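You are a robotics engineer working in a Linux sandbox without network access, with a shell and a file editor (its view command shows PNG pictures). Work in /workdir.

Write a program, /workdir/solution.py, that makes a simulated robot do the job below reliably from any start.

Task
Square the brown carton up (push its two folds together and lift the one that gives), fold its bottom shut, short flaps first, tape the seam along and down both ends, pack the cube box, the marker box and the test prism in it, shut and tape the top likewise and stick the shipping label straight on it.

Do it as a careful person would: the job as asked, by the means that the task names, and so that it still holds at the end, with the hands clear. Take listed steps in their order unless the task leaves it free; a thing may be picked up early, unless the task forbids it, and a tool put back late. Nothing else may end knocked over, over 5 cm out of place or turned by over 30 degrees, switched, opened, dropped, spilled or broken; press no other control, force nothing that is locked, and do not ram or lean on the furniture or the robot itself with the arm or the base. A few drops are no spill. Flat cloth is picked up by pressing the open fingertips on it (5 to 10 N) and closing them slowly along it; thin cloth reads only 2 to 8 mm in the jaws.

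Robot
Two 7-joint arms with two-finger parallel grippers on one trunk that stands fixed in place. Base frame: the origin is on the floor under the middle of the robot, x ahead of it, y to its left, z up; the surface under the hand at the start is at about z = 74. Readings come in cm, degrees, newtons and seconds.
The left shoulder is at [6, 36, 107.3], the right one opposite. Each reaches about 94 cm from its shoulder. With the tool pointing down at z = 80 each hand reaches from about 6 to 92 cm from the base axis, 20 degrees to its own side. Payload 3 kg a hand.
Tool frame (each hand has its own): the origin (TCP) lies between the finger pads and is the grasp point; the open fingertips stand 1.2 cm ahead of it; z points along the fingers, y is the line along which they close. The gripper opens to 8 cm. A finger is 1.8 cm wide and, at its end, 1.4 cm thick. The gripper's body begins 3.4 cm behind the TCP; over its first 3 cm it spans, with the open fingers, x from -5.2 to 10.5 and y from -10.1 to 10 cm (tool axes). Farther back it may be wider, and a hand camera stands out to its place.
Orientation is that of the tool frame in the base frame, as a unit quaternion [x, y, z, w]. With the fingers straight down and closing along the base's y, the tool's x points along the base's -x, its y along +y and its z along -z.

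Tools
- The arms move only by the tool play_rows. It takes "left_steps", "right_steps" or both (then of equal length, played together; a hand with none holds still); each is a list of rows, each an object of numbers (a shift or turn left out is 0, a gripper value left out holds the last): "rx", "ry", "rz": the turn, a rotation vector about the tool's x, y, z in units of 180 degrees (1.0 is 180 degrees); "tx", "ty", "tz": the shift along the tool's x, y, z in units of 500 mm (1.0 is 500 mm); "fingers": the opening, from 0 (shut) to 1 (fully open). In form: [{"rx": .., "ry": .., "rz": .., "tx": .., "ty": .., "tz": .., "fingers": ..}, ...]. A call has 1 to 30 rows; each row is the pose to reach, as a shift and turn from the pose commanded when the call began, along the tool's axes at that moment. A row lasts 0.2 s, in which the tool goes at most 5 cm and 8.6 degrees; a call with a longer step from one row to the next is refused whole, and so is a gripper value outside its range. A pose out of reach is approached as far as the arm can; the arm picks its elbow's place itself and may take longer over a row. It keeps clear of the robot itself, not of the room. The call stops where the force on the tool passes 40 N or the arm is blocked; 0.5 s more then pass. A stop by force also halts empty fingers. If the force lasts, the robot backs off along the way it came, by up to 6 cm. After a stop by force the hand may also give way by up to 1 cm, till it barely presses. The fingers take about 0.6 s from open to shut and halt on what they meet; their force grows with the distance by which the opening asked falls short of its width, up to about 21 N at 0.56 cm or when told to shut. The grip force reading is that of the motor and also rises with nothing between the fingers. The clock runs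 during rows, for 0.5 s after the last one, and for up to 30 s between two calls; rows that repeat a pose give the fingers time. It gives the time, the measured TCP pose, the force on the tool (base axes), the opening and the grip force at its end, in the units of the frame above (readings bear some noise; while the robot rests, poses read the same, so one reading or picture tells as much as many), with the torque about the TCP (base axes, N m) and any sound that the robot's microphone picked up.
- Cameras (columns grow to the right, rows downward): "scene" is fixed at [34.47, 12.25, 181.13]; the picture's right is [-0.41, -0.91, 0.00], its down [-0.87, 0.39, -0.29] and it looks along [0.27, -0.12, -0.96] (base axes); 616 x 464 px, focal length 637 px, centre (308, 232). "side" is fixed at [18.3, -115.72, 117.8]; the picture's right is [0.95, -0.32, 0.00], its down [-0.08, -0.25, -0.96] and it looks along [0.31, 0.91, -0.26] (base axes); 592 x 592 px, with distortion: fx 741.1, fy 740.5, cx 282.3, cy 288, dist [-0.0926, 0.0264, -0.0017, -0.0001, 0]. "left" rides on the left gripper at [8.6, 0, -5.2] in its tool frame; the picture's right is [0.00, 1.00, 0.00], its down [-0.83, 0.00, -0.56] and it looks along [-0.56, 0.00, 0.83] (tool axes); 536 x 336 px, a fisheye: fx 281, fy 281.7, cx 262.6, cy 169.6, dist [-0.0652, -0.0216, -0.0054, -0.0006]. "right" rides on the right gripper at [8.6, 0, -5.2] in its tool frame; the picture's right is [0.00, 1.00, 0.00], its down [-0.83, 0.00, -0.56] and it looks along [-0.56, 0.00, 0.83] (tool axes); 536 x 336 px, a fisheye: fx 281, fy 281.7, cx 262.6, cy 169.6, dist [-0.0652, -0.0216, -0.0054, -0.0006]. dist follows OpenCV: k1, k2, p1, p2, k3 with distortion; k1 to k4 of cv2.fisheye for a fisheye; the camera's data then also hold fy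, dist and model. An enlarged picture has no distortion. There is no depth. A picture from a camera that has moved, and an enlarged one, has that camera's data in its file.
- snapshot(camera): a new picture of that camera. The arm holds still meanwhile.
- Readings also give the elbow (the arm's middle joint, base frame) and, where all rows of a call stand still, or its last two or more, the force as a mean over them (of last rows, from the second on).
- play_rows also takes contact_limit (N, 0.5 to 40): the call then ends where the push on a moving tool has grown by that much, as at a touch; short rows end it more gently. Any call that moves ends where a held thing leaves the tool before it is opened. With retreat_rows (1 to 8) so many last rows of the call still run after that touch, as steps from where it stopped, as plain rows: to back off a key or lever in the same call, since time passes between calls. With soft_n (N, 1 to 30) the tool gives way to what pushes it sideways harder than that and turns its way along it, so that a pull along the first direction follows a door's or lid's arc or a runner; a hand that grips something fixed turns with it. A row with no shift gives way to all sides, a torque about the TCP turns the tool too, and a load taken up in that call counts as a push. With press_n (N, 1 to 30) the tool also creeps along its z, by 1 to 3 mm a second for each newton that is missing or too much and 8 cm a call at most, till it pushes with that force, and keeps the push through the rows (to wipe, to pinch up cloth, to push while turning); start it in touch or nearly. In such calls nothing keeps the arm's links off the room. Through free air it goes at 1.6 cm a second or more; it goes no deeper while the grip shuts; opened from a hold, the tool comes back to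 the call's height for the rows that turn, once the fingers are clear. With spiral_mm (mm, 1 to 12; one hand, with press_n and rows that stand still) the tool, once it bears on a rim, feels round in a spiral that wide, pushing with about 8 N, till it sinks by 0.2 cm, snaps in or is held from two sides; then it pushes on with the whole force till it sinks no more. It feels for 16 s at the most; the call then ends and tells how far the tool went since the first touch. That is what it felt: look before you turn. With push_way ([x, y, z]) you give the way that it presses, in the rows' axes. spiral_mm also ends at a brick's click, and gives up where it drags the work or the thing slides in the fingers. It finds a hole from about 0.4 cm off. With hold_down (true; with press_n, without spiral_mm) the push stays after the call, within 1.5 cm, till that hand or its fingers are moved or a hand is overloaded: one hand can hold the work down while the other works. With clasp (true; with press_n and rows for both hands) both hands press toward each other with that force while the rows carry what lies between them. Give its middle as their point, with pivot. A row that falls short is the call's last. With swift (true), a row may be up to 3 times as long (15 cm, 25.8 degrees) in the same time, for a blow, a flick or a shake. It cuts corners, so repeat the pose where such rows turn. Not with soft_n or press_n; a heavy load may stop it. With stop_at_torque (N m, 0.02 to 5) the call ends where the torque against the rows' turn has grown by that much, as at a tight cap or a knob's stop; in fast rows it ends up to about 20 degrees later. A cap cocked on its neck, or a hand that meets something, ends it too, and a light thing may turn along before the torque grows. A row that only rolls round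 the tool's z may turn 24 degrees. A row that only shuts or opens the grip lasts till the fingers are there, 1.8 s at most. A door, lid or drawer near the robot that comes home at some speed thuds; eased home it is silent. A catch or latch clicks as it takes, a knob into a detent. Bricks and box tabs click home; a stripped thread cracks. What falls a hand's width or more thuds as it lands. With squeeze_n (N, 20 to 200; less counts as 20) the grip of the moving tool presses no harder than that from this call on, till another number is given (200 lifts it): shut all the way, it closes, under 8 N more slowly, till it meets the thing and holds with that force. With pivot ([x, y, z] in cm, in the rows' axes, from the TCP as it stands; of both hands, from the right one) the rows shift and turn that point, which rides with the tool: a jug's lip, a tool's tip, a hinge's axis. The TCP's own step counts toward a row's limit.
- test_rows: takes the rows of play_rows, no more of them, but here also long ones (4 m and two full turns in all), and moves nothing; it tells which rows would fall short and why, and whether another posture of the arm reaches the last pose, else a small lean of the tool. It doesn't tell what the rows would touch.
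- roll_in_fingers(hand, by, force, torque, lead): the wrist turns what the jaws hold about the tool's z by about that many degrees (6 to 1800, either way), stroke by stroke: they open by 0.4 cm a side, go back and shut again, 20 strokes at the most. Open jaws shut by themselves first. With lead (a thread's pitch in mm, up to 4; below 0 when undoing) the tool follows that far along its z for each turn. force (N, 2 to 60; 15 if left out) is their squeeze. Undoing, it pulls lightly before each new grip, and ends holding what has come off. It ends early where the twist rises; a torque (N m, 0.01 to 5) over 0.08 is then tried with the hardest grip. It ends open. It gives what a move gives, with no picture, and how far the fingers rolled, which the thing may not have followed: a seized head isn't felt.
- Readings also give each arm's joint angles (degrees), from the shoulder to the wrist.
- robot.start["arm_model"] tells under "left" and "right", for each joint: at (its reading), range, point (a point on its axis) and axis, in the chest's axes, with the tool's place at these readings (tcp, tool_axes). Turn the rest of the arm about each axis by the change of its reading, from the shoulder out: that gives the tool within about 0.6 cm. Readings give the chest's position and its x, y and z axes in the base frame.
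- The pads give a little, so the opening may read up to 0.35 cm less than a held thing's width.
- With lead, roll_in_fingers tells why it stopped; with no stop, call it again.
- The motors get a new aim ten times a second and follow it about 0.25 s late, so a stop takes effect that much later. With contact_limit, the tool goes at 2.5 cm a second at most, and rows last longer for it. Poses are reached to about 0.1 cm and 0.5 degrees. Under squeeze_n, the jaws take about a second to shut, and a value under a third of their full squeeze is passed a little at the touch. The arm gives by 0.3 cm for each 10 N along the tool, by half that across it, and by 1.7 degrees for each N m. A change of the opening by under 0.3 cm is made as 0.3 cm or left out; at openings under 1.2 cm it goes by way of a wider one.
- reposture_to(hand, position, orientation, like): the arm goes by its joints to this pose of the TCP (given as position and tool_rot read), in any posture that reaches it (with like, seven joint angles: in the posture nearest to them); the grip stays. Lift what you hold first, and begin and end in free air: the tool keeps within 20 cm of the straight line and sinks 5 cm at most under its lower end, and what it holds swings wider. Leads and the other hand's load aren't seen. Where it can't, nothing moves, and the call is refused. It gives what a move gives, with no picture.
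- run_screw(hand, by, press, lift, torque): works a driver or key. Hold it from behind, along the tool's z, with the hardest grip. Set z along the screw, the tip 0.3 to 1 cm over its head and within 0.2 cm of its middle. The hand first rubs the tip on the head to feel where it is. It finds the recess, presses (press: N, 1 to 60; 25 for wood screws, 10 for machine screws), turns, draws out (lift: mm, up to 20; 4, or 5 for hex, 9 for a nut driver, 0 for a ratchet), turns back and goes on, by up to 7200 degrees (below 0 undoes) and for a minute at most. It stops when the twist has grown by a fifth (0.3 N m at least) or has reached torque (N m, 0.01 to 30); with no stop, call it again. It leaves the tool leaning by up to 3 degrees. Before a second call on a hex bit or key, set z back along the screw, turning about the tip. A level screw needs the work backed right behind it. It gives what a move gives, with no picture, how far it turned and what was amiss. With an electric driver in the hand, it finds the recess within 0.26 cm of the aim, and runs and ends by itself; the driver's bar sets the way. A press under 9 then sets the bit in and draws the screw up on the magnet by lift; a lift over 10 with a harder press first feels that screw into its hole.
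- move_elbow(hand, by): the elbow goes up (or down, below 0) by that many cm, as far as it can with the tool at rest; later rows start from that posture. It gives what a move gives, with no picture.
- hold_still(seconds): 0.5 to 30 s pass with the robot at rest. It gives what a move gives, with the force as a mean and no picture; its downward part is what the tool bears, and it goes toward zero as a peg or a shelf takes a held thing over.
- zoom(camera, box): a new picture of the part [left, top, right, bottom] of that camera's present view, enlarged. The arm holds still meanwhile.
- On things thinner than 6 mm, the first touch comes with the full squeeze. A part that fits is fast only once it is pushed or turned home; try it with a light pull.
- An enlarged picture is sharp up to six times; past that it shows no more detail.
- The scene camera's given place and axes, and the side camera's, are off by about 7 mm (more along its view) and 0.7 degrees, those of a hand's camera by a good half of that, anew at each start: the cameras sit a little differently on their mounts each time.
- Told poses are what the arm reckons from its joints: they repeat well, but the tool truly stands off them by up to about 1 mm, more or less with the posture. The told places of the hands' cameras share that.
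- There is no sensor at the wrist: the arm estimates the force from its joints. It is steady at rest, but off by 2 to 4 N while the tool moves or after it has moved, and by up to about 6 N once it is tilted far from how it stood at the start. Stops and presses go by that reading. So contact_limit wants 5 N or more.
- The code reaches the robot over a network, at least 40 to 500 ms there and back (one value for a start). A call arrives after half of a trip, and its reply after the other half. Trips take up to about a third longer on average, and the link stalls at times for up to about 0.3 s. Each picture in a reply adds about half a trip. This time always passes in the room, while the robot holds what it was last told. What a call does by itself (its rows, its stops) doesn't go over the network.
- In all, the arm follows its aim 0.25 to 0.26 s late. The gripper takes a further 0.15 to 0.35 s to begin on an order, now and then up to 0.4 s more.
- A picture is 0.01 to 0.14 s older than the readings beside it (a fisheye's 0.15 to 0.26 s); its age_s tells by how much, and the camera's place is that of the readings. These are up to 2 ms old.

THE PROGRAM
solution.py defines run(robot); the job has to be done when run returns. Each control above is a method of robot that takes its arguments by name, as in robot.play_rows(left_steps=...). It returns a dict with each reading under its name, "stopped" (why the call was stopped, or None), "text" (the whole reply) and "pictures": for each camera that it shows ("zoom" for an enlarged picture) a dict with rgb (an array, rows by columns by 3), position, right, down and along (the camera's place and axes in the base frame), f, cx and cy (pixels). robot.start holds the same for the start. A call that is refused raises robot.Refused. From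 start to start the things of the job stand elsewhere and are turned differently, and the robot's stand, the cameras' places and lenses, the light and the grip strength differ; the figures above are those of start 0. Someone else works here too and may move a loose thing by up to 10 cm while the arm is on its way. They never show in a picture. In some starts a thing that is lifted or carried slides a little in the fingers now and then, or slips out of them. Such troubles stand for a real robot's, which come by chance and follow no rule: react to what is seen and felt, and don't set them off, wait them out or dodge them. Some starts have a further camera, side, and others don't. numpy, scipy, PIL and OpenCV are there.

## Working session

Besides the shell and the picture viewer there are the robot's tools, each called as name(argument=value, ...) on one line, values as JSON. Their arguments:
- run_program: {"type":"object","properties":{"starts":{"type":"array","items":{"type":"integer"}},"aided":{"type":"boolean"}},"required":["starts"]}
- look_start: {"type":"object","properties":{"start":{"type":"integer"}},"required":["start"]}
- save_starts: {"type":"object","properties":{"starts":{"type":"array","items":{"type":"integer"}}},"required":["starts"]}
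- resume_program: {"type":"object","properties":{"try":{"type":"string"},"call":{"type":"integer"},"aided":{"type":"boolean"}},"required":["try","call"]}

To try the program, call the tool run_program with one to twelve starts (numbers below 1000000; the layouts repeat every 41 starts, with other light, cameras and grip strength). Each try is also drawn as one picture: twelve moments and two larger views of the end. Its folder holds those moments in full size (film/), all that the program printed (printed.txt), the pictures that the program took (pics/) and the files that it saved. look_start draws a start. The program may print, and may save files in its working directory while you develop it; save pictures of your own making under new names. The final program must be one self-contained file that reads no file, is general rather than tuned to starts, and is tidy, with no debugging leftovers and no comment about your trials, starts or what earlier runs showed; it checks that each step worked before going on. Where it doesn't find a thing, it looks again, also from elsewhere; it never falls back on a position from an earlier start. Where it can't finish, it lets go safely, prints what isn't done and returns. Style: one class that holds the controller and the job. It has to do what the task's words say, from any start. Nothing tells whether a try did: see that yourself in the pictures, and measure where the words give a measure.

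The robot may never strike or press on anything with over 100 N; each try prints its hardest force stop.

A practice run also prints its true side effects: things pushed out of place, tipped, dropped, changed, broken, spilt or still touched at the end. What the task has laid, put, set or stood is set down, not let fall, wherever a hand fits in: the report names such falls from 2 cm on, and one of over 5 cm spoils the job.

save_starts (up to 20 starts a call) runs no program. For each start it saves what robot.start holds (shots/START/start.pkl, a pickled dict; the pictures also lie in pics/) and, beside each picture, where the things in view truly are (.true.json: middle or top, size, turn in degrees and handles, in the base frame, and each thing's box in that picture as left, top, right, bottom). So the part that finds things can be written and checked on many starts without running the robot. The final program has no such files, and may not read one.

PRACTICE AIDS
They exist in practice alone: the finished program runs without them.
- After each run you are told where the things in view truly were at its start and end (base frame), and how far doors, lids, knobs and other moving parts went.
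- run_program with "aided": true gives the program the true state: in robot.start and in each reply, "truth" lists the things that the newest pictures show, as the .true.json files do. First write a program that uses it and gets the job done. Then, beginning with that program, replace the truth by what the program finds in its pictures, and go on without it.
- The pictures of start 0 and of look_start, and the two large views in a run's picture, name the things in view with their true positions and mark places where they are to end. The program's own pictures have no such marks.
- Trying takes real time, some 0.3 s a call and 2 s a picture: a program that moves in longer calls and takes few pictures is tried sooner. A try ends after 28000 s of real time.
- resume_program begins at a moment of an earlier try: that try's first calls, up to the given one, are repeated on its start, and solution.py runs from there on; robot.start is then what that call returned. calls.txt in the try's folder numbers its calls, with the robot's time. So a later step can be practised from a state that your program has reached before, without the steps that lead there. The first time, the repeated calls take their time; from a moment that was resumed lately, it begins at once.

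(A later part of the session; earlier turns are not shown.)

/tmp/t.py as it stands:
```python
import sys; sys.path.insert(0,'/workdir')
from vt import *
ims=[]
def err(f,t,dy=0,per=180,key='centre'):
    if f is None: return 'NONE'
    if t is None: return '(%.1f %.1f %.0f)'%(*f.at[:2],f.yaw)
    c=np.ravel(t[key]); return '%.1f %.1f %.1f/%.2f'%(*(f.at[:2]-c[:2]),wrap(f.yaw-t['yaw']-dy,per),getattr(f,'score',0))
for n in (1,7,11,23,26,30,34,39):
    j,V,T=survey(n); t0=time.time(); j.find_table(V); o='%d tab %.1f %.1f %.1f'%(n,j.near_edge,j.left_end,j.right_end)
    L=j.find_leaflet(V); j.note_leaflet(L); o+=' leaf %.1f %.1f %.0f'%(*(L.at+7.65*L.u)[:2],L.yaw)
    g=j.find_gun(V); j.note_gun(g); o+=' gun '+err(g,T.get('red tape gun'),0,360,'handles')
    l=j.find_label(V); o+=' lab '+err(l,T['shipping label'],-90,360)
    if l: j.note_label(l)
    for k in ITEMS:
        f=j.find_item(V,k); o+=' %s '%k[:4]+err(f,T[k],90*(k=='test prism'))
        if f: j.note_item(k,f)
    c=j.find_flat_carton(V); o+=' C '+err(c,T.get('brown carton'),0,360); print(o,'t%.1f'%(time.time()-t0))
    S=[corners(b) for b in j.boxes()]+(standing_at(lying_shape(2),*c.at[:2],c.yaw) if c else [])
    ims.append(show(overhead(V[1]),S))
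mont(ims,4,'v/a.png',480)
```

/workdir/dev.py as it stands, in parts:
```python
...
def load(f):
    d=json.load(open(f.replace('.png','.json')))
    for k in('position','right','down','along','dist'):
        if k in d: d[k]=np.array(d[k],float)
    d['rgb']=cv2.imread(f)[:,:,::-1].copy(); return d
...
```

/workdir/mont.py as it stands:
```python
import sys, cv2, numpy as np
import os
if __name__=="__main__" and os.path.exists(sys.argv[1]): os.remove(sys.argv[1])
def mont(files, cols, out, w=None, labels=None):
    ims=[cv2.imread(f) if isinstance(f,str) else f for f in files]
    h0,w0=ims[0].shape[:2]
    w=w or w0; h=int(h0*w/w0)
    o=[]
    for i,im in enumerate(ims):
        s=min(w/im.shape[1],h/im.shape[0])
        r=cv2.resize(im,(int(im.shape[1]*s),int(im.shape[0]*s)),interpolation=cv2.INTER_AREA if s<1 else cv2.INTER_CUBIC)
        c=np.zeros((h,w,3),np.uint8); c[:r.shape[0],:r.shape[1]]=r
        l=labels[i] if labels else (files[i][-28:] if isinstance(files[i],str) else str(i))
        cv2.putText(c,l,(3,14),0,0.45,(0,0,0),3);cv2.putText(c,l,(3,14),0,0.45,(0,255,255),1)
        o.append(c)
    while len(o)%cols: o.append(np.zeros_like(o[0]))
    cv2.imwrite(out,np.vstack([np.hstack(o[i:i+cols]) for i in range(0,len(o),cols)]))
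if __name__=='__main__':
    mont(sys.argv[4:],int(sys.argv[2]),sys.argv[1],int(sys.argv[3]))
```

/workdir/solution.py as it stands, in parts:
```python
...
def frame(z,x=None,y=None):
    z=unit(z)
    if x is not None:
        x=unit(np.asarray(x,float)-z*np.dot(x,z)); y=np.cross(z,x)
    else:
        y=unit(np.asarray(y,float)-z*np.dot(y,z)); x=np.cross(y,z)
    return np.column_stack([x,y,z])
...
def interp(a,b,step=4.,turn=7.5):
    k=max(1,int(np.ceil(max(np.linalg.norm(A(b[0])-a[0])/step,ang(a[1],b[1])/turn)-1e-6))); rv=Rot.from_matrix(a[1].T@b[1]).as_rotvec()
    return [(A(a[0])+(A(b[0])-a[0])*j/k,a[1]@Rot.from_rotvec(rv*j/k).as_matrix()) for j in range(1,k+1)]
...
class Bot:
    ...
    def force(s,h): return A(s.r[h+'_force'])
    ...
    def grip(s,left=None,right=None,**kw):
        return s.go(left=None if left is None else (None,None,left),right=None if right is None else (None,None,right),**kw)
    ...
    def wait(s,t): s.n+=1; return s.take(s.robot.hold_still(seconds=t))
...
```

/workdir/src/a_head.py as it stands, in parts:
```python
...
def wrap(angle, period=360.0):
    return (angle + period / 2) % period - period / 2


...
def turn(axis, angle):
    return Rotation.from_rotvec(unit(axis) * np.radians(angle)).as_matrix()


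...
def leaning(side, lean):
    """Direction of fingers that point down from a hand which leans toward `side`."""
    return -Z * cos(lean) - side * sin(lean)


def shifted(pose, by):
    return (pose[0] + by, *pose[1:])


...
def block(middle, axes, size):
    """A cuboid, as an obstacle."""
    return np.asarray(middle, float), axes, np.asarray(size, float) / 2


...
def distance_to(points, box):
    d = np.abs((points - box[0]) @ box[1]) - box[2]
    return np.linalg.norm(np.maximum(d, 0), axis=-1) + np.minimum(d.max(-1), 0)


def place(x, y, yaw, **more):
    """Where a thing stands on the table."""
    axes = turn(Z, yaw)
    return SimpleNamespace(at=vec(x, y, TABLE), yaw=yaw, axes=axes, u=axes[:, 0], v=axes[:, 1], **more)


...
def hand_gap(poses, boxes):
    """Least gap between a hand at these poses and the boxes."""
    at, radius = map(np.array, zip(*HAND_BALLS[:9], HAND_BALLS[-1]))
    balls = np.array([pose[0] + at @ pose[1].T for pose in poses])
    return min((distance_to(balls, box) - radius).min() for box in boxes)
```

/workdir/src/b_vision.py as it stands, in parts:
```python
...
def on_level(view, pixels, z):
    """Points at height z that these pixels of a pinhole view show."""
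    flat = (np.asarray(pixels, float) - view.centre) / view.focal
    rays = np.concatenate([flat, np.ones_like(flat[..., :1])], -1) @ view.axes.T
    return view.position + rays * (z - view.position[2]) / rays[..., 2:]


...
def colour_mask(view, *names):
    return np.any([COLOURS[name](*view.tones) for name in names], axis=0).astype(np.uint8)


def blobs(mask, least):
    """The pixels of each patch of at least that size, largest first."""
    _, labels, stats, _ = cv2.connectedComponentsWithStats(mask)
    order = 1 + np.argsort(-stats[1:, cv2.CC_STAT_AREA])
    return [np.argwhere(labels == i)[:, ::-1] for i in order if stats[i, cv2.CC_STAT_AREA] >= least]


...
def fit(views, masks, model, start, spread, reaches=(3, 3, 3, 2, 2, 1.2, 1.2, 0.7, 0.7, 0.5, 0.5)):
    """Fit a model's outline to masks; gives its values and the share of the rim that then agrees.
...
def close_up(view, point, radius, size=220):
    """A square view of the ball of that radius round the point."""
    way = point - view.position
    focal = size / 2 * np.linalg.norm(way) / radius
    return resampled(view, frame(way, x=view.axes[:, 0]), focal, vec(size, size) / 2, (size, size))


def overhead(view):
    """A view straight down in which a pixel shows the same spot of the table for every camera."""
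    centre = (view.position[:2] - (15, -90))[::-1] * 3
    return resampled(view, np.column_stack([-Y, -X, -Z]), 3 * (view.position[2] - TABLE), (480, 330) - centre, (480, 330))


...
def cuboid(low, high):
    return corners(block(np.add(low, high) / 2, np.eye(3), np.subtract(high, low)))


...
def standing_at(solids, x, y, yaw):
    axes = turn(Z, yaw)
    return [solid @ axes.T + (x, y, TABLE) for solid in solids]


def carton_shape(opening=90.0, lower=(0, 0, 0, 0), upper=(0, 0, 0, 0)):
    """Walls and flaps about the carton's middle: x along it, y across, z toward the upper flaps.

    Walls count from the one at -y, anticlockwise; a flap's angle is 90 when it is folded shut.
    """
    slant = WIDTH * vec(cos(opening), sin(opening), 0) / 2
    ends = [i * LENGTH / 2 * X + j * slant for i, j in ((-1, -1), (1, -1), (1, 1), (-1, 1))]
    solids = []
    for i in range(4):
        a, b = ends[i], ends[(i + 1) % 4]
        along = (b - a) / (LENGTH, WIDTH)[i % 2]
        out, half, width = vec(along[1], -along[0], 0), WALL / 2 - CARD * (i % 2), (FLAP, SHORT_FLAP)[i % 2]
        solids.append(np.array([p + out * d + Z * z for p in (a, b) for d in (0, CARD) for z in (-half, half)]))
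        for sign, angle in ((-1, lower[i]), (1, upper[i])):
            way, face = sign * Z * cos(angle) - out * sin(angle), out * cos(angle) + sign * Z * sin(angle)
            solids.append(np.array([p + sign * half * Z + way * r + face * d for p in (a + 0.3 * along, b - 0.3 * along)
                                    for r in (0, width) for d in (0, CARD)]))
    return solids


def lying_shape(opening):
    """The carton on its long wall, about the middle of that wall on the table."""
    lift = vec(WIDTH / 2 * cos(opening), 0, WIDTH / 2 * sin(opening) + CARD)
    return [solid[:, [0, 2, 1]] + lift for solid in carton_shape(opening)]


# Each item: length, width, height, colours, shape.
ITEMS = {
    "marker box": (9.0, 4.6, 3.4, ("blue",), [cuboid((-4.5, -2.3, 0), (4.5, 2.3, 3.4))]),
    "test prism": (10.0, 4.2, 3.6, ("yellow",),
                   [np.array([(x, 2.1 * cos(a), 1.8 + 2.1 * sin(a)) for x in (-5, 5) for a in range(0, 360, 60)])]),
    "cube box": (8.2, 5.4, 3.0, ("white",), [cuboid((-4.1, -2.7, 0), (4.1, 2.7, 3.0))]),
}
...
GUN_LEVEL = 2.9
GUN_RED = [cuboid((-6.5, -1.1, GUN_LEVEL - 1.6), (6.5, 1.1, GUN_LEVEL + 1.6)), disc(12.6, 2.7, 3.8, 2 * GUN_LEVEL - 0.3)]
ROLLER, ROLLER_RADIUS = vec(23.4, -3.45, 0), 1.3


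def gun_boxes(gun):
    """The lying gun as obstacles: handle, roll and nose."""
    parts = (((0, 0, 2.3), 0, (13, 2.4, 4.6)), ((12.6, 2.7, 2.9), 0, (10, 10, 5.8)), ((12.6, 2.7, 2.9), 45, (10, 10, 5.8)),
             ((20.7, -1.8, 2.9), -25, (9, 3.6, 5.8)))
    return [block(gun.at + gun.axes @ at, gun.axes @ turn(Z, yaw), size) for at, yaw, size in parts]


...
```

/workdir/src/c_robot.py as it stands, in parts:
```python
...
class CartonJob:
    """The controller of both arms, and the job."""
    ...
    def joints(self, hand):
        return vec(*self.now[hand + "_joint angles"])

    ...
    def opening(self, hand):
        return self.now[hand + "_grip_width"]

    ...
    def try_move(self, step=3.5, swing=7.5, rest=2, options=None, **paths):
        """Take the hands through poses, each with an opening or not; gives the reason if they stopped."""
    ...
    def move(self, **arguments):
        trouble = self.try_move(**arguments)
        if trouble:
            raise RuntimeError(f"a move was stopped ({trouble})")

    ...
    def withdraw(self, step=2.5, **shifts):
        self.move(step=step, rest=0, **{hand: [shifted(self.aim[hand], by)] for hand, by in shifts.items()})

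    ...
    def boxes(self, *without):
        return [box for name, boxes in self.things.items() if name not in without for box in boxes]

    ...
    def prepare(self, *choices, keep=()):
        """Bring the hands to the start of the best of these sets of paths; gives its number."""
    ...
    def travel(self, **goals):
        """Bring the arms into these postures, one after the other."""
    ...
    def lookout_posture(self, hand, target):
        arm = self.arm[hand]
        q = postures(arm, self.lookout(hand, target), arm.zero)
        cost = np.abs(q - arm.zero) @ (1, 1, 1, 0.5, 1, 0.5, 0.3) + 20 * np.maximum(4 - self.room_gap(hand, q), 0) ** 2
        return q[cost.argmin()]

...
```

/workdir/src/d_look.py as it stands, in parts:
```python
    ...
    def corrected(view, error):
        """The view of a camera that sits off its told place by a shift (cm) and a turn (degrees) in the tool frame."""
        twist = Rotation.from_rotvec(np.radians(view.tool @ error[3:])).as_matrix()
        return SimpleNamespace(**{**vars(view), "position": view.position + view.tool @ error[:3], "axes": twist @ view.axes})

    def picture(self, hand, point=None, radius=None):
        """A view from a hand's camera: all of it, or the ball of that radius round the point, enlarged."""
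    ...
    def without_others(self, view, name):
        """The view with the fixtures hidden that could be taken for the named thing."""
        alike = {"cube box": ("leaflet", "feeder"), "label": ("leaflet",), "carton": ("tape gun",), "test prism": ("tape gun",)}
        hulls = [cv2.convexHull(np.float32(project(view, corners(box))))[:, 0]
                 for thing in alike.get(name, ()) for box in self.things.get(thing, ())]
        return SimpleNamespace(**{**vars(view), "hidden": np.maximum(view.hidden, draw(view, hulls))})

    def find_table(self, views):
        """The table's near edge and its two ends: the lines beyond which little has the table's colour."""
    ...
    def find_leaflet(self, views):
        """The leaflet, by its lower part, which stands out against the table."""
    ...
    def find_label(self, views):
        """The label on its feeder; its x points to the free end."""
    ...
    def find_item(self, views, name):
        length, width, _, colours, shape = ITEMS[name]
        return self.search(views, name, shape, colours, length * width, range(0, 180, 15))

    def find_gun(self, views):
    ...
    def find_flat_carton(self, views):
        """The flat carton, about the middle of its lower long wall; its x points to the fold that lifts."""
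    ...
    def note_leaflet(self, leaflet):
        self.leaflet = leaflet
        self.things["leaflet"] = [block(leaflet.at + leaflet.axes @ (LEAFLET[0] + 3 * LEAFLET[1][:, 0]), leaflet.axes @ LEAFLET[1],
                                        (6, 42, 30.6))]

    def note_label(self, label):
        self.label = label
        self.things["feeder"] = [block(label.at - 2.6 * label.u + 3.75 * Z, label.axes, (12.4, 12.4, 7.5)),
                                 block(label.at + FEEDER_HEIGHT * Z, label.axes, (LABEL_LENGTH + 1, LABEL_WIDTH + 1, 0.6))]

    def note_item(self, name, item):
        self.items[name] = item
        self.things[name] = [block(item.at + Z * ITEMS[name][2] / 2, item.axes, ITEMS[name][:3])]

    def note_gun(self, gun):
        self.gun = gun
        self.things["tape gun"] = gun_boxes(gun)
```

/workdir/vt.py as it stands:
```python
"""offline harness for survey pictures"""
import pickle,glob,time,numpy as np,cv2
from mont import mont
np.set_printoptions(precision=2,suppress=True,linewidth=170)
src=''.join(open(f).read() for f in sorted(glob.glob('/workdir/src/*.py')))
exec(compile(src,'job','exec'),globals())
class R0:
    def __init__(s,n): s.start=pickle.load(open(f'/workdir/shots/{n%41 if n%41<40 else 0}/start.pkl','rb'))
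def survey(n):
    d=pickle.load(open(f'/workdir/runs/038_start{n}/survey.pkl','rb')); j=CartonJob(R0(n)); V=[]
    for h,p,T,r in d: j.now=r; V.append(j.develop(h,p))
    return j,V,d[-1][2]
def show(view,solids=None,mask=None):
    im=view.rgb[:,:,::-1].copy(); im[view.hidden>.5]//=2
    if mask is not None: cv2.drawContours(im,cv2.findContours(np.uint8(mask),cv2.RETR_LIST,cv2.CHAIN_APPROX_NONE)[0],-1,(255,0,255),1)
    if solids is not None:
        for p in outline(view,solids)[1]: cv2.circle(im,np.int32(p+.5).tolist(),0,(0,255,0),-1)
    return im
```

```bash
cd /workdir && sed -i 's/^GUN_RED = .*/GUN_RED = [cuboid((-6.3, -1, GUN_LEVEL - 1.35), (6.3, 1, GUN_LEVEL + 1.35)), disc(12.3, 2.8, 3.4, 2 * GUN_LEVEL)]/' src/b_vision.py && python - <<'E'
s=open('/workdir/src/b_vision.py').read()
a=s.index('def lying_shape'); b=s.index('# Each item')
s=s[:a]+'''def lying_shape(opening, far=OPEN):
    """The carton on its long wall, about the middle of that wall on the table."""
    lift = vec(WIDTH / 2 * cos(opening), 0, WIDTH / 2 * sin(opening) + CARD)
    return [solid[:, [0, 2, 1]] + lift for solid in carton_shape(opening, OPEN, far)]


def upright_shape(opening, lower, upper):
    """The carton on its lower flaps, about the spot of the table under its middle."""
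    return [solid + Z * (hinge_height(lower) - WALL / 2) for solid in carton_shape(opening, lower, upper)]


def hinge_height(lower):
    """Height of the upper long flaps' folds above the table."""
    return WALL + (CARD if lower == SHUT else FLAP + 0.1)


'''+s[b:]
s=s.replace("def carton_shape(opening=90.0, lower=(0, 0, 0, 0), upper=(0, 0, 0, 0)):","OPEN, SHUT = (0, 0, 0, 0), (90, 90, 90, 90)\n\n\ndef carton_shape(opening, lower, upper):")
open('/workdir/src/b_vision.py','w').write(s)
E
cat >> src/d_look.py <<'E'
    def note_carton(self, carton, solids):
        self.carton = carton
        points = np.vstack(solids)
        low, high = points.min(0), points.max(0)
        self.things["carton"] = [block(carton.at + carton.axes @ (low + high) / 2, carton.axes, high - low)]

    def lookout_views(self, target, radius=None, hands=HANDS):
        self.travel(**{hand: self.lookout_posture(hand, self.station.at) for hand in hands})
        self.wait(0.5)
        return [self.picture(hand, *((target, radius) if radius else ())) for hand in hands]

    def calibrate(self, views, flat):
        """Find how each camera sits off its told place, from views of the flat carton at several turns of the hand."""
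        parts = [self.without_others(close_up(view, flat.at + 8 * flat.u, 28, 360), "carton") for view in views]

        def model(values, view):
            true = self.corrected(view, values[4:10] if view.hand == "left" else values[10:])
            return [(solid - true.position) @ true.axes @ view.axes.T + view.position
                    for solid in standing_at(lying_shape(values[3]), *values[:3])]

        spread = [3, 3, 5, 1] + [0.5, 0.5, 0.5, 0.5, 0.5, 0.5] * 2
        values, agree = fit(parts, [colour_mask(part, "brown") for part in parts], model,
                            [*flat.at[:2], flat.yaw, 2] + [0] * 12, spread, (1.5, 1.5, 0.9, 0.9, 0.6, 0.6, 0.5))
        if agree < 0.7:
            return False
        self.camera["left"].error, self.camera["right"].error = values[4:10], values[10:]
        return True

    def fit_carton(self, views, shape, extra, spread, guess):
        """Fit a shape with further values to the carton; it is sought afresh if it is not near the guess."""
        middle = np.vstack(shape(extra)).mean(0)
        seeds = [(*guess.at[:2], guess.yaw)]
        for wide in (False, True):
            if wide:
                for view in views:
                    top = self.without_others(overhead(view), "carton")
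                    for blob in blobs(colour_mask(top, "brown") * (top.hidden < 0.5), 2500)[:1]:
                        spot = on_level(top, blob.mean(0), TABLE + middle[2])
                        seeds += [(*(spot - turn(Z, guess.yaw + by) @ middle)[:2], guess.yaw + by) for by in (-50, -25, 0, 25, 50)]
            fits = []
            for seed in seeds:
                centre = vec(*seed[:2], TABLE) + turn(Z, seed[2]) @ middle
                parts = [self.without_others(close_up(view, centre, 26, 180 if wide else 400), "carton") for view in views]
                fits.append(fit(parts, [colour_mask(part, "brown") for part in parts],
                                lambda values, _: standing_at(shape(values[3:]), *values[:3]), [*seed, *extra], [8, 8, 25, *spread]))
            values, agree = max(fits, key=lambda found: found[1])
            if agree > 0.75:
                return place(*values[:3], opening=values[3], flaps=values[4:], score=agree)
        return None

    def look_at_carton(self, shape, extra, spread, guess=None):
        """Find the carton from both lookouts and note it."""
        guess = guess or self.carton
        middle = guess.at + guess.axes @ np.vstack(shape(extra)).mean(0)
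        for radius in (21, None):
            carton = self.fit_carton(self.lookout_views(middle, radius), shape, extra, spread, guess)
            if carton:
                self.note_carton(carton, shape([carton.opening, *carton.flaps]))
                return carton
        raise RuntimeError("the carton is not as it should be")

    def look_at_lying(self, opening, far=OPEN, guess=None):
        return self.look_at_carton(lambda values: lying_shape(values[0], far), [opening], [30], guess)

    def look_at_upright(self, lower, upper, guess=None):
        return self.look_at_carton(lambda values: upright_shape(values[0], lower, values[1:]), [90, *upper], [8] + [10] * 4, guess)

    def survey(self):
        """Find the table and all that lies on it."""
        down, views = frame(-Z, x=-X), []
        for x, left_y, right_y, lean in ((39, 20, -30, 10), (53, 26, -20, 0)):
            axes = frame(leaning(X, lean), x=-X)
            self.move(rest=4, left=[(vec(x, left_y, 116), axes)], right=[(vec(x, right_y, 116), axes)])
            views += [self.picture(hand) for hand in HANDS]
        self.find_table(views)
        self.station = place(max(55, self.near_edge + 15), -10, -50)
        leaflet = self.find_leaflet(views)
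        if leaflet:
            self.note_leaflet(leaflet)
        views += self.lookout_views(self.station.at)
        gun = self.find_gun(views)
        if gun:
            self.note_gun(gun)
        flat = self.find_flat_carton(views)
        if flat and self.calibrate(views, flat):
            views = [self.corrected(view, self.camera[view.hand].error) for view in views]
        gun, flat, label = self.find_gun(views), self.find_flat_carton(views), self.find_label(views)
        if not (gun and flat and label):
            raise RuntimeError("the carton, the tape gun or the label is not to be seen")
        self.note_gun(gun)
        self.note_carton(flat, lying_shape(2))
        self.note_label(label)
        for name in ITEMS:
            item = self.find_item(views, name)
            if item:
                self.note_item(name, item)

E
cat > src/e_square.py <<'E'
    # ------------------------------------------------------------ making room

    def footprint_gap(self, spot, low, high, boxes):
        """Least gap between a rectangle about a place on the table and the boxes."""
        grid = np.stack(np.meshgrid(np.linspace(low[0], high[0], 14), np.linspace(low[1], high[1], 10), [1.0]), -1)
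        points = spot.at + grid.reshape(-1, 3) @ spot.axes.T
        return min(distance_to(points, box).min() for box in boxes)

    def choose_station(self):
        """Where the carton is folded, taped and packed: within easy reach, and clear of all else."""
        def cost(spot):
            crowd = 2.5 - self.footprint_gap(spot, (-11.5, -13.5), (11.5, 13.5), self.boxes("carton", "tape gun"))
            home = 3 - self.footprint_gap(spot, (-11.5, -8.5), (11.5, 8.5), self.things["tape gun"])
            behind = 23 - (self.leaflet.at - spot.at) @ self.leaflet.u if self.leaflet else 0
            return (max(crowd, 0) ** 2 + max(home, 0) ** 2 + max(behind, 0) ** 2 / 4
                    + (spot.at[0] - 54) ** 2 / 40 + (spot.at[1] + 10) ** 2 / 60)

        self.station = min((place(x, y, -50) for x in self.near_edge + np.arange(15.5, 32, 1.5) for y in range(-22, -5, 2)), key=cost)

    def squaring_cost(self, flat, boxes):
        """How much the things about it are in the way of squaring the carton up at that place."""
        hands = [self.backstop(flat, 3), self.backstop(flat, 25), shifted(self.cradle(flat, 2), 2.7 * flat.u), self.cradle(flat, 25)]
        outline = flat.at + vec(-11, -13, 0) @ flat.axes.T, flat.at + vec(27, -13, 0) @ flat.axes.T
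        overhang = self.near_edge - 3 - min(corner[0] for corner in outline)
        return (max(1.2 - hand_gap(hands, boxes), 0) ** 2 + max(0.5 - self.footprint_gap(flat, (-11, -13.2), (27, 13.2), boxes), 0) ** 2
                + max(overhang, 0) ** 2 / 10 + max(abs(flat.yaw + 82) - 24, 0) / 5)

    def best_flat_place(self, boxes):
        """The place for the flat carton that costs least, with the way to it, and that cost."""
        now = self.carton
        middle = now.at + 8 * now.u

        def between(goal, share):
            yaw = now.yaw + (goal.yaw - now.yaw) * share
            return place(*(middle + (goal.at + 8 * goal.u - middle) * share - 8 * turn(Z, yaw)[:, 0])[:2], yaw)

        def cost(goal):
            return (self.squaring_cost(goal, boxes) + 0.15 + np.linalg.norm(goal.at + 8 * goal.u - middle) / 60
                    + abs(goal.yaw - now.yaw) / 200)

        goals = [place(x, y, yaw) for x in self.near_edge + np.arange(12, 32, 3) for y in range(-22, 1, 3) for yaw in range(-100, -55, 10)]
        ranked = sorted(((cost(goal), i) for i, goal in enumerate(goals)))[:25]
        options = [(self.squaring_cost(now, boxes), [])]
        for value, i in ranked:
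            way = [between(goals[i], share) for share in np.linspace(0, 1, 7)[1:]]
            swept = min(self.footprint_gap(spot, (-11, -13.2), (27, 13.2), boxes) for spot in way)
            options.append((value + max(-swept, 0) ** 2, way))
        return min(options, key=lambda option: option[0])

    def make_room(self):
        """Slide the tape gun aside and the flat carton to a free place, as far as the work needs it."""
        self.choose_station()
        self.gun_home = self.gun
        parked = place(np.clip(self.gun.at[0], self.near_edge + 8, 62), self.right_end + 9, 0)
        cost, way = self.best_flat_place(self.boxes("carton"))
        crowded = self.footprint_gap(self.station, (-21, -14), (21, 14), self.things["tape gun"]) < 1
        parked_cost, parked_way = self.best_flat_place(self.boxes("carton", "tape gun") + gun_boxes(parked))
        if crowded or parked_cost + 0.3 < cost:
            self.slide_gun(parked)
            way = parked_way
        for _ in range(3):
            if not way:
                return
            self.drag_flat(way)
            self.look_at_lying(2, guess=way[-1])
            way = self.best_flat_place(self.boxes("carton"))[1]
            if self.squaring_cost(self.carton, self.boxes("carton")) < 0.8:
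                return

    def drag_flat(self, way):
        """Press both hands on the flat carton and take it along the way."""
        def hands(flat, height, cameras):
            return {hand: (flat.at + flat.u * along + Z * (height + TIP), frame(-Z, x=flat.axes @ camera), 4)
                    for hand, along, camera in zip(HANDS, (-5, 21), cameras)}

        def paths(cameras):
            steps = [hands(self.carton, 12, cameras), *(hands(flat, 0.3, cameras) for flat in [self.carton, *way])]
            return {hand: [step[hand] for step in steps] for hand in HANDS}

        styles = sorted([(-Y, -Y), (-X, -Y), (-Y, X), (-X, X)],
                        key=lambda cameras: -min(1.0, hand_gap(sum(paths(cameras).values(), []), self.boxes("carton"))))
        cameras = styles[0]
        self.prepare(paths(cameras))
        self.move(**{hand: [pose] for hand, pose in hands(self.carton, 2, cameras).items()})
        self.move(step=0.5, **{hand: path[1:2] for hand, path in paths(cameras).items()})
        self.move(step=1.2, swing=4, **{hand: path[2:] for hand, path in paths(cameras).items()})
        self.withdraw(left=10 * Z, right=10 * Z)
        self.note_carton(way[-1], lying_shape(2))

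    # ------------------------------------------------------------ squaring up

    @staticmethod
    def backstop(flat, lean):
        """The left fingertips on the table against the fold that stays down."""
        axes = frame(leaning(-flat.u, lean), x=-flat.u)
        return flat.at - flat.u * LENGTH / 2 + Z * (0.25 + 1.8 * sin(lean)) + axes @ (0.9, 0, -TIP), axes, 5

    @staticmethod
    def cradle(flat, opening):
        """The outer right finger at the fold that lifts; from half way up, the inner one bears on the top wall."""
        axes = frame(leaning(flat.u, np.interp(opening, (45, 75), (22, 6.2))), y=-flat.u)
        push = np.interp(opening, (14, 45, 80, 95), (1.5, 0.15, 0.15, 0))
        press = np.interp(opening, (62, 78, 86, 105), (0, 0.6, 0.6, 0.15))
        tip = flat.at + flat.u * (LENGTH / 2 + WIDTH * cos(opening) - push) + Z * (0.1 + WIDTH * sin(opening) - press)
        return tip + axes @ (0, 2, -TIP), axes, 4

    def square_up(self):
        """Open the carton, and take it past square for long enough that it stays square."""
        for _ in range(4):
            flat = self.carton
            start = getattr(flat, "opening", 2)
            if start > 84:
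                return
            self.open_walls(flat, 2 if start < 5 else start)
            self.note_carton(flat, lying_shape(90) + lying_shape(60))
            self.look_at_lying(88)
        if self.carton.opening < 78:
            raise RuntimeError("the carton does not stay square")

    def open_walls(self, flat, start):
        first = np.linspace(start, max(start, 78), 26)
        second = np.linspace(first[-1], 133, 20)
        beside = shifted(self.cradle(flat, start), flat.u * np.interp(start, (14, 45), (2.7, 1.4)) + Z * 0.6 * (start > 62))
        right = [shifted(beside, 12 * Z), shifted(beside, 2 * Z), beside] + [self.cradle(flat, a) for a in (start, *first)]
        past = [self.cradle(flat, a) for a in second]
        if start < 72:
            stop = [self.backstop(flat, np.interp(a, (14, 50), (3, 25))) for a in (start, *first)]
            outside = shifted(stop[0], -0.6 * flat.u)
            left = [shifted(outside, 12 * Z - 3 * flat.u), shifted(outside, 2 * Z), outside] + stop
            away = [shifted(stop[-1], 2 * Z - flat.u), (stop[-1][0] + 16 * Z - 9 * flat.u, stop[0][1]),
                    (stop[-1][0] + 22 * Z - 13 * flat.u, stop[0][1])]
            self.prepare({"left": left + away, "right": right + right[-1:] * 3 + past})
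            self.move(left=left[:2], right=right[:2])
            self.move(step=0.6, left=left[2:3], right=right[2:3])
            self.move(step=0.4, left=left[3:4], right=right[3:4])
            self.move(step=1, left=left[4:], right=right[4:])
            self.move(step=2.5, left=away)
        else:
            self.prepare({"right": right + past})
            self.move(right=right[:2])
            self.move(step=0.5, right=right[2:])
        self.move(step=1, right=past)
        self.wait(30)
        self.move(step=1, right=[shifted(self.cradle(flat, a), Z * np.interp(a, (92, 110), (0.55, 0))) for a in np.linspace(133, 88, 14)])
        self.withdraw(right=7 * Z + flat.u)

    # ------------------------------------------------------------ standing it up and turning it over

    def stand_up(self, far):
        """Pinch the upper flap at the near end of the lying carton, and stand the carton on its far end."""
        lying, goal = self.carton, self.station
        half = WIDTH / 2 + CARD
        middle = lying.at + Z * half + lying.u * WIDTH / 2 * cos(lying.opening)
        pinch = vec(WIDTH / 2 * cos(lying.opening), -11.3, half - CARD / 2)
        hull = cuboid((-11.4, -WALL / 2 - FLAP, -half), (11.4, hinge_height(far) - WALL / 2, half))

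        def path(dip, camera):
            def pose(share, lift):
                axes = turn(Z, lying.yaw + (goal.yaw - lying.yaw) * share) @ turn(X, -90 * min(1, share * 1.2))
                at = middle + (goal.at - middle) * share
                at[2] = TABLE - (hull @ axes.T)[:, 2].min() + lift
                return at + axes @ pinch, axes @ turn(X, -dip * max(0, 1 - share * 3)) @ frame(Y, x=camera)

            grasp = pose(0, 0)
            before = shifted(grasp, -6 * grasp[1][:, 2])
            return [shifted(before, 5 * Z - 2 * lying.v), before, grasp,
                    *(pose(share, 1.5 * min(1, share * 4)) for share in np.linspace(0, 1, 13)[1:]), pose(1, 0)]

        paths = [path(dip, camera) for dip in (10, 25) for camera in (X, -X)]
        poses = paths[self.prepare(*({"right": poses} for poses in paths))]
        self.move(step=2, right=[(*pose, 4.5) for pose in poses[:3]])
        self.grip(right=0)
        if self.opening("right") < 0.05:
            self.move(step=2, right=[(*pose, 4.5) for pose in poses[2::-1]])
            return False
        self.move(step=1.5, swing=4, right=poses[3:-1])
        self.move(step=0.4, right=poses[-1:])
        self.grip(right=3)
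        self.withdraw(right=8 * Z)
        self.note_carton(goal, upright_shape(90, far, OPEN))
        return True

    def stand_on_top_flaps(self):
        self.stand_up(OPEN)
        self.lower = OPEN
        self.look_at_upright(OPEN, OPEN)

E
cat > src/f_fold.py <<'E'
    # ------------------------------------------------------------ folding flaps

    def hinge(self):
        """The middle between the folds of the upper long flaps."""
        return self.carton.at + Z * hinge_height(self.lower)

    def splay(self):
        """Bend both long flaps outward, so that the hands can get at the short ones and into the carton."""
        carton, hinge = self.carton, self.hinge()

        def path(side):
            axes = frame(-Z, x=side)

            def pose(angle, reach=6.5, inset=0.0):
                return hinge + side * (WIDTH / 2 + reach * sin(angle) - inset) + Z * reach * cos(angle) - axes @ (0.9, 0, TIP), axes, 0

            return [shifted(pose(0, inset=0.7), 7 * Z), pose(0, inset=0.7), *(pose(a) for a in np.linspace(0, 90, 13)),
                    *(pose(a, 6.5 + (90 - a) / 25) for a in np.linspace(80, 20, 6)), shifted(pose(20), 8 * Z)]

        left, right = path(carton.v), path(-carton.v)
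        self.prepare({"left": left, "right": right})
        self.move(step=1.5, left=left[:2], right=right[:2])
        self.move(step=1, left=left[2:15], right=right[2:15])
        self.move(step=1.5, left=left[15:], right=right[15:])
        self.note_carton(carton, upright_shape(90, self.lower, (-50, 0, -50, 0)))
        self.look_at_upright(self.lower, (-47, 0, -47, 0))

    def fold_short_flap(self, end):
        """Take the flap at that end (1 or -1) down by its edge, and on until it will stay level."""
        carton = self.carton
        inward, axes = -end * carton.u, frame(-Z, x=-carton.v)
        hinge = self.hinge() - CARD * Z - inward * LENGTH / 2 + carton.v * 2

        def pose(angle):
            way, face = inward * sin(angle) + Z * cos(angle), Z * sin(angle) - inward * cos(angle)
            if angle <= 90:
                tip = way * SHORT_FLAP - inward * 0.6 - Z * np.interp(angle, (25, 60), (0.35, 0.15))
            else:
                tip = way * np.interp(angle, (90, 110), (5.65, 4.5)) + inward * 1.4 - Z * 0.15
            return hinge + tip + face * CARD + Z * TIP, axes, 0

        down = [pose(a) for a in (*np.linspace(0, 90, 16), *np.linspace(95, 150, 12))]
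        back = [pose(a) for a in np.linspace(145, 95, 6)] + [shifted(pose(95), 3 * Z), shifted(pose(95), 14 * Z)]
        above = [shifted(down[0], 7 * Z), shifted(down[0], 1.5 * Z)]
        self.prepare({"right": above + down + back})
        self.move(step=2, right=above)
        self.move(step=0.4, right=down[:1])
        self.move(step=0.9, right=down[1:])
        self.wait(8)
        self.move(step=1.5, right=back)

    def fold_short_flaps(self):
        self.fold_short_flap(1)
        self.look_at_upright(self.lower, (-45, 88, -45, 0))
        self.fold_short_flap(-1)
        self.look_at_upright(self.lower, (-45, 88, -45, 88))

    def fold_long_flaps(self):
        """Sweep both long flaps in at once, each hand at a flap's edge."""
        carton, hinge = self.carton, self.hinge()

        def path(side, most, splayed):
            def pose(angle, off=0.0):
                axes = frame(leaning(side, np.interp(angle, (5, 45), (0, most))), x=side)
                way, face = Z * cos(angle) - side * sin(angle), side * cos(angle) + Z * sin(angle)
                root = hinge + side * (WIDTH / 2 + off) + face * CARD - way * np.interp(angle, (-47, -20), (0, 0.15))
                if angle <= 0:
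                    return root + way * FLAP - Z * 1.5 - axes @ (-0.9, 0, TIP), axes, 0
                return root + way * 6.5 - axes @ (-0.9, 0, TIP), axes, 0

            angles = np.linspace(splayed, 0, 10).tolist() + list(range(5, 76, 5))
            return [shifted(pose(splayed, 1.5), 8 * Z), pose(splayed, 1.5), *map(pose, angles),
                    *map(pose, (60, 45, 30)), shifted(pose(30), 8 * Z + 5 * side)]

        choices = [{"left": path(carton.v, left, carton.flaps[2]), "right": path(-carton.v, right, carton.flaps[0])}
                   for left, right in ((15, 45), (30, 35))]
        paths = choices[self.prepare(*choices)]
        self.move(step=2, **{hand: path[:2] for hand, path in paths.items()})
        self.move(step=1, **{hand: path[2:-4] for hand, path in paths.items()})
        self.wait(10)
        self.move(step=1.5, **{hand: path[-4:] for hand, path in paths.items()})
        self.look_at_upright(self.lower, (42, 88, 42, 88))

E
cat > src/g_tape.py <<'E'
    # ------------------------------------------------------------ the tape gun

    @staticmethod
    def at_gun(gun):
        """The tool's pose when it holds the gun that lies at that place."""
        return gun.at + GUN_LEVEL * Z + gun.axes @ GUN_GRIP[0], gun.axes @ GUN_GRIP[1]

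    def look_at_gun(self):
        """Find the lying gun from above it."""
        above = self.at_gun(self.gun)
        self.prepare({"right": [shifted(above, 22 * Z), shifted(above, 10 * Z), above]})
        self.wait(0.5)
        gun = self.find_gun([self.picture("right")]) or self.find_gun(self.lookout_views(self.gun.at))
        if gun is None:
            raise RuntimeError("the tape gun is not to be seen")
        self.note_gun(gun)
        return gun

    def grasp_gun(self, then):
        """Take the lying gun by its handle, in a posture from which the poses that `then` gives can be followed."""
        for _ in range(3):
            gun = self.look_at_gun()
            grasp = self.at_gun(gun)
            self.prepare({"right": [shifted(grasp, 12 * Z), grasp, *then(gun)]})
            if not self.try_move(step=2, right=[(*shifted(grasp, 12 * Z), 5.5), (*grasp, 5.5)]):
                self.grip(right=0)
                if abs(self.opening("right") - 2.15) < 0.4:
                    return gun
            self.grip(right=5.5)
            self.withdraw(right=10 * Z)
        raise RuntimeError("the tape gun could not be taken")

    def slide_gun(self, goal):
        self.grasp_gun(lambda _: [self.at_gun(goal)])
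        self.move(step=2, swing=4, right=[self.at_gun(goal)])
        self.grip(right=5.5)
        self.withdraw(right=12 * Z)
        self.note_gun(goal)

E
python - <<'E'
s=open('/workdir/src/b_vision.py').read()
s=s.replace("ROLLER, ROLLER_RADIUS = vec(23.4, -3.45, 0), 1.3\n","ROLLER, ROLLER_RADIUS = vec(23.4, -3.45, 0), 1.3\nGUN_GRIP = vec(5, 0, 0.3), frame(leaning(-X, 12), x=-X)\n")
open('/workdir/src/b_vision.py','w').write(s)
E
cat > src/y_run.py <<'E'
    # ------------------------------------------------------------ the job

    def steps(self):
        return [("survey", self.survey), ("room", self.make_room), ("square", self.square_up), ("stand", self.stand_on_top_flaps),
                ("splay", self.splay), ("short", self.fold_short_flaps), ("long", self.fold_long_flaps)]

    def run(self):
        for name, step in self.steps():
            step()


def run(robot):
    CartonJob(robot).run()
E
cat > aid.py <<'E'


# ================================================================ development wrapper
import pickle, base64, traceback, time as _time
np.set_printoptions(precision=1, suppress=True, linewidth=200)


class Aid(CartonJob):
    def setup(self):
        self.T, self.ncall, self.saved, self.stage = {}, getattr(self, "ncall", 0), [], ""

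    def call(self, control, **a):
        r = CartonJob.call(self, control, **a)
        self.ncall += 1
        for t in r.get("truth") or []:
            self.T[t["name"].replace("brown carton ", "")] = dict(t, n=self.ncall)
        skip = ("stops so far", "stopped in", "time", "left_", "right_", "chest", "left joints", "right joints")
        extra = [l for l in r["text"].split("\n") if not l.startswith(skip)]
        if control in ("play_rows", "reposture_to", "hold_still"):
            line = "%d %s t%.0f " % (self.ncall, control[:4], r["time"]) + " ".join(
                "%s%s F%s g%.2f q%s" % (h[0], self.pose(h)[0], self.force(h), self.opening(h), self.joints(h).round().astype(int)) for h in HANDS)
            LOG.write(line + (" !%s %s" % (r["stopped"], extra) if r["stopped"] or extra else "") + "\n"); LOG.flush()
            if r["stopped"] or [e for e in extra if "heard" not in e]:
                self.say("! %d %s %s" % (self.ncall, r["stopped"], " ".join(extra)[:160]))
        return r

    def say(self, text, loud=True):
        LOG.write("## " + text + "\n"); LOG.flush()
        if loud: print(text)

    def develop(self, hand, picture):
        view = CartonJob.develop(self, hand, picture)
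        self.saved.append((self.ncall, self.stage, hand, picture, {k: v for k, v in self.now.items() if k not in ("pictures", "truth")},
                           {k: t for k, t in self.T.items() if t["n"] == self.ncall}))
        return view

    def plan(self, keep=(), **paths):
        cost, traces = CartonJob.plan(self, keep, **paths)
        self.say("plan %s %.1f %s" % (list(paths), cost, [t[0].round().astype(int) for t in traces.values()]), cost > 12 and LOUDPLAN)
        return cost, traces

    def true_carton(self):
        T = {k: t for k, t in self.T.items() if t["n"] > self.ncall - 3}
        o = ""
        if "brown carton" in T: t = T["brown carton"]; o += "C%s y%.0f t%d " % (t["centre"], t["yaw"], t["tilt"])
        if "inside" in T: o += "I%s " % T["inside"]["top"]
        o += "w%s " % [T[k + " wall"]["now"] for k in ("left", "right") if k + " wall" in T][:1]
        for e in ("bottom", "top"):
            o += e[0] + ",".join("%.0f" % T[k]["now"] if k in T else "-" for k in (s + " " + e + " flap" for s in ("front", "right", "back", "left"))) + " "
        return o

    def look_at_carton(self, *a, **k):
        try:
            c = CartonJob.look_at_carton(self, *a, **k)
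        except RuntimeError:
            self.say("LOST " + self.true_carton()); raise
        self.say("saw %s y%.1f o%.1f f%s s%.2f | %s" % (c.at[:2], c.yaw, c.opening, c.flaps.round(), c.score, self.true_carton()), LOUD)
        return c

    def survey(self):
        CartonJob.survey(self)
        o = "tab %.0f %.0f %.0f leaf %s cam %s %s" % (self.near_edge, self.left_end, self.right_end, self.leaflet and self.leaflet.at[:2],
                                                      self.camera["left"].error, self.camera["right"].error)
        for f, n, dy, per in [(self.carton, "brown carton", 0, 360), (self.gun, "red tape gun", 0, 360), (self.label, "shipping label", -90, 360)] + [
                (self.items.get(n), n, 90 * (n == "test prism"), 180) for n in ITEMS]:
            t = self.T.get(n)
            o += " %s:" % n[-6:] + ("NONE" if f is None else "-" if t is None else "%s%.0f" % (
                f.at[:2] - np.ravel(t.get("handles", t["centre"]))[:2], wrap(f.yaw - t["yaw"] - dy, per)))
        self.say(o, LOUD)

    def state(self):
        return {k: v for k, v in vars(self).items() if k not in ("robot", "now", "saved", "T")}

    def run(self):
        steps = self.steps(); names = [n for n, _ in steps]
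        try:
            for name, step in steps[names.index(FIRST) if FIRST else 0:names.index(LAST) + 1 if LAST else None]:
                self.stage = name; t0 = _time.process_time()
                step()
                pickle.dump(self.state(), open("state_%s.pkl" % name, "wb"))
                self.say("== %s call %d t %.0f cpu %.0f" % (name, self.ncall, self.now["time"], _time.process_time() - t0), LOUD)
        except Exception as e:
            self.say("FAILED in %s call %d: %s" % (self.stage, self.ncall, traceback.format_exc()[-420:] if not isinstance(e, RuntimeError) else e))
            LOG.write(traceback.format_exc()); LOG.flush()
            pickle.dump(self.state(), open("state_failed.pkl", "wb"))
        pickle.dump(self.saved, open("views.pkl", "wb"))


def run(robot):
    global LOG
    LOG = open("log.txt", "w")
    if STATE:
        job = Aid.__new__(Aid); vars(job).update(pickle.loads(base64.b64decode(STATE))); job.robot, job.now = robot, robot.start
    else:
        job = Aid(robot)
    job.setup()
    job.run()
E
cat > mk <<'E'
#!/usr/bin/env python
"""./mk [first=STAGE] [last=STAGE] [from=RUNDIR:STAGE] [quiet] [final] [extra.py]"""
import sys,glob,base64,pickle,types
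o=dict(a.split('=') if '=' in a else (a,1) for a in sys.argv[1:])
src=''.join(open(f).read() for f in sorted(glob.glob('/workdir/src/*.py')))
if 'final' not in o:
    st=None
    if 'from' in o:
        d,s=o['from'].split(':'); d=glob.glob(f'/workdir/runs/{d}*')[0]; S=pickle.load(open(f'{d}/state_{s}.pkl','rb'))
        for c in S['camera'].values(): c.rgb=c.rgb*0
        import zlib
        st=base64.b64encode(zlib.compress(pickle.dumps(S))).decode(); print('resume',d.split('/')[-1],'call',S['ncall'])
    src+=open('/workdir/aid.py').read().replace('base64.b64decode(STATE)','__import__("zlib").decompress(base64.b64decode(STATE))')
    src+=f'\nFIRST,LAST,STATE,LOUD,LOUDPLAN={o.get("first")!r},{o.get("last")!r},{st!r},{"quiet" not in o},{"plans" in o}\n'
    for k in o:
        if k.endswith('.py'): src+=open('/workdir/'+k).read()
compile(src,'solution.py','exec'); open('/workdir/solution.py','w').write(src)
E
chmod +x mk && ./mk last=survey && python /tmp/t.py
```

```text
1 tab 52.0 47.0 -74.3 leaf 98.8 -8.1 2 gun 0.1 0.9 1.6/0.64 lab 0.1 0.1 -0.9/0.76 mark 0.1 0.1 -0.4/0.80 test 0.2 0.2 -0.1/0.88 cube 60.8 -88.9 -77.8/0.68 C -0.0 0.1 -0.2/0.81 t1.2
7 tab 48.0 48.0 -77.7 leaf 106.5 -19.4 19 gun (64.2 -53.7 3) lab -0.3 0.3 -0.1/0.71 mark -0.1 0.1 1.4/0.63 test -0.3 0.4 -1.4/0.68 cube -0.0 0.2 0.8/0.51 C 0.7 0.0 -0.3/0.62 t1.2
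11 tab 38.7 47.3 -75.7 leaf 85.0 -11.3 -8 gun (52.3 -50.1 -1) lab 0.6 0.5 -0.1/0.00 mark 0.6 0.6 1.0/0.65 test 0.6 0.6 -1.3/0.78 cube 0.6 0.2 -2.7/0.49 C 0.3 0.2 -0.1/0.87 t1.1
23 tab 38.7 46.0 -76.3 leaf 96.2 -16.7 3 gun (59.2 -45.2 -13) lab -0.4 -0.5 -0.9/0.94 mark -0.0 -0.5 -0.3/0.81 test -0.0 -0.7 0.4/0.73 cube 0.1 -0.6 0.1/0.59 C -0.1 -0.4 0.2/0.00 t1.0
26 tab 37.7 51.7 -70.7 leaf 98.7 -12.2 20 gun (60.3 -39.8 15) lab 0.2 -0.3 0.3/0.85 mark 0.3 -0.3 -1.7/0.69 test 0.3 -0.3 -0.6/0.80 cube 44.0 -41.2 11.8/0.48 C -0.1 0.0 -0.9/0.87 t1.2
30 tab 42.7 46.3 -76.3 leaf 98.0 -18.8 5 gun -0.5 -0.5 1.2/0.62 lab -0.9 -0.2 0.9/0.76 mark -0.4 -0.2 -1.4/0.77 test -0.6 -0.3 -0.8/0.77 cube -0.4 -0.4 -0.3/0.59 C (71.9 -9.3 -142) t1.2
34 tab 24.7 47.0 -76.7 leaf 81.7 -17.0 -0 gun (44.2 -48.3 6) lab 0.2 0.1 -0.0/0.72 mark 0.4 -0.6 -0.6/0.67 test -0.1 0.1 2.3/0.47 cube 0.3 -0.0 -0.5/0.64 C 0.2 -0.3 0.3/0.74 t1.1
39 tab 33.7 46.7 -76.3 leaf 85.7 -24.2 -11 gun 0.3 -0.1 0.8/0.66 lab -0.6 0.2 -0.1/0.00 mark -0.7 -0.2 1.5/0.78 test -0.3 0.3 -2.9/0.66 cube -0.3 0.1 -0.3/0.61 C -0.5 -0.0 -0.2/0.78 t1.2
```

View /workdir/v/a.png

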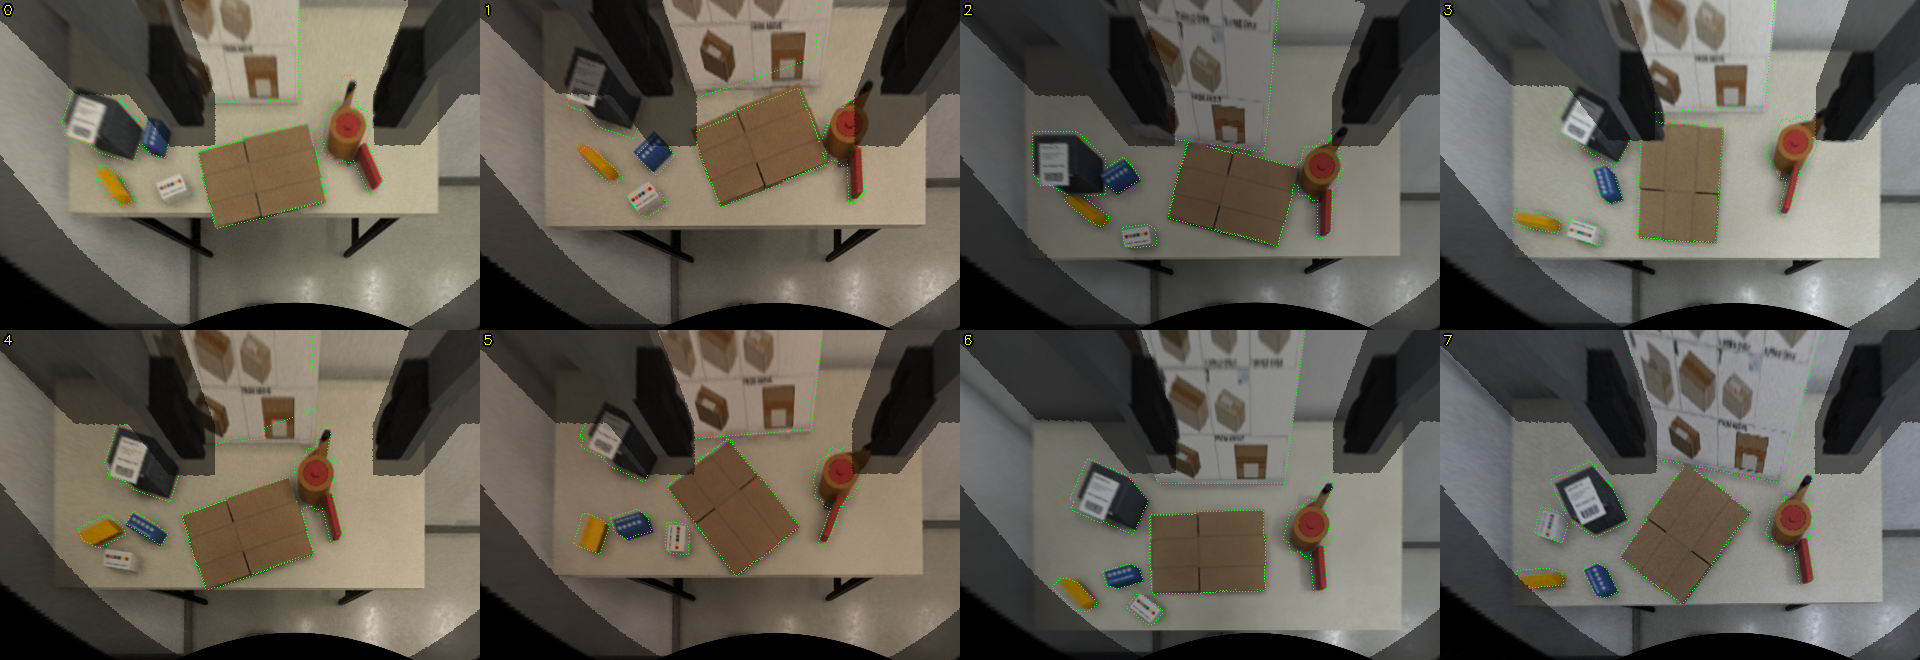

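```bash
cd /workdir && cat > /tmp/t2.py <<'E'
import sys; sys.path.insert(0,'/workdir')
from vt import *
ims=[]
for n in (7,26,30):
    j,V,T=survey(n)
    for v in (V[1],V[2]):
        t=overhead(v); r,b,l=t.tones
        g=lambda a:np.uint8(np.clip(a,0,255))[:200,120:400,None].repeat(3,2)
        ims+=[g(128+cv2.blur(b-r,(3,3))*1200),g(np.abs(l-cv2.blur(l,(7,7)))*3000)]
mont(ims,4,'v/a.png',420)
E
python /tmp/t2.py
```

```text
(no output)
```

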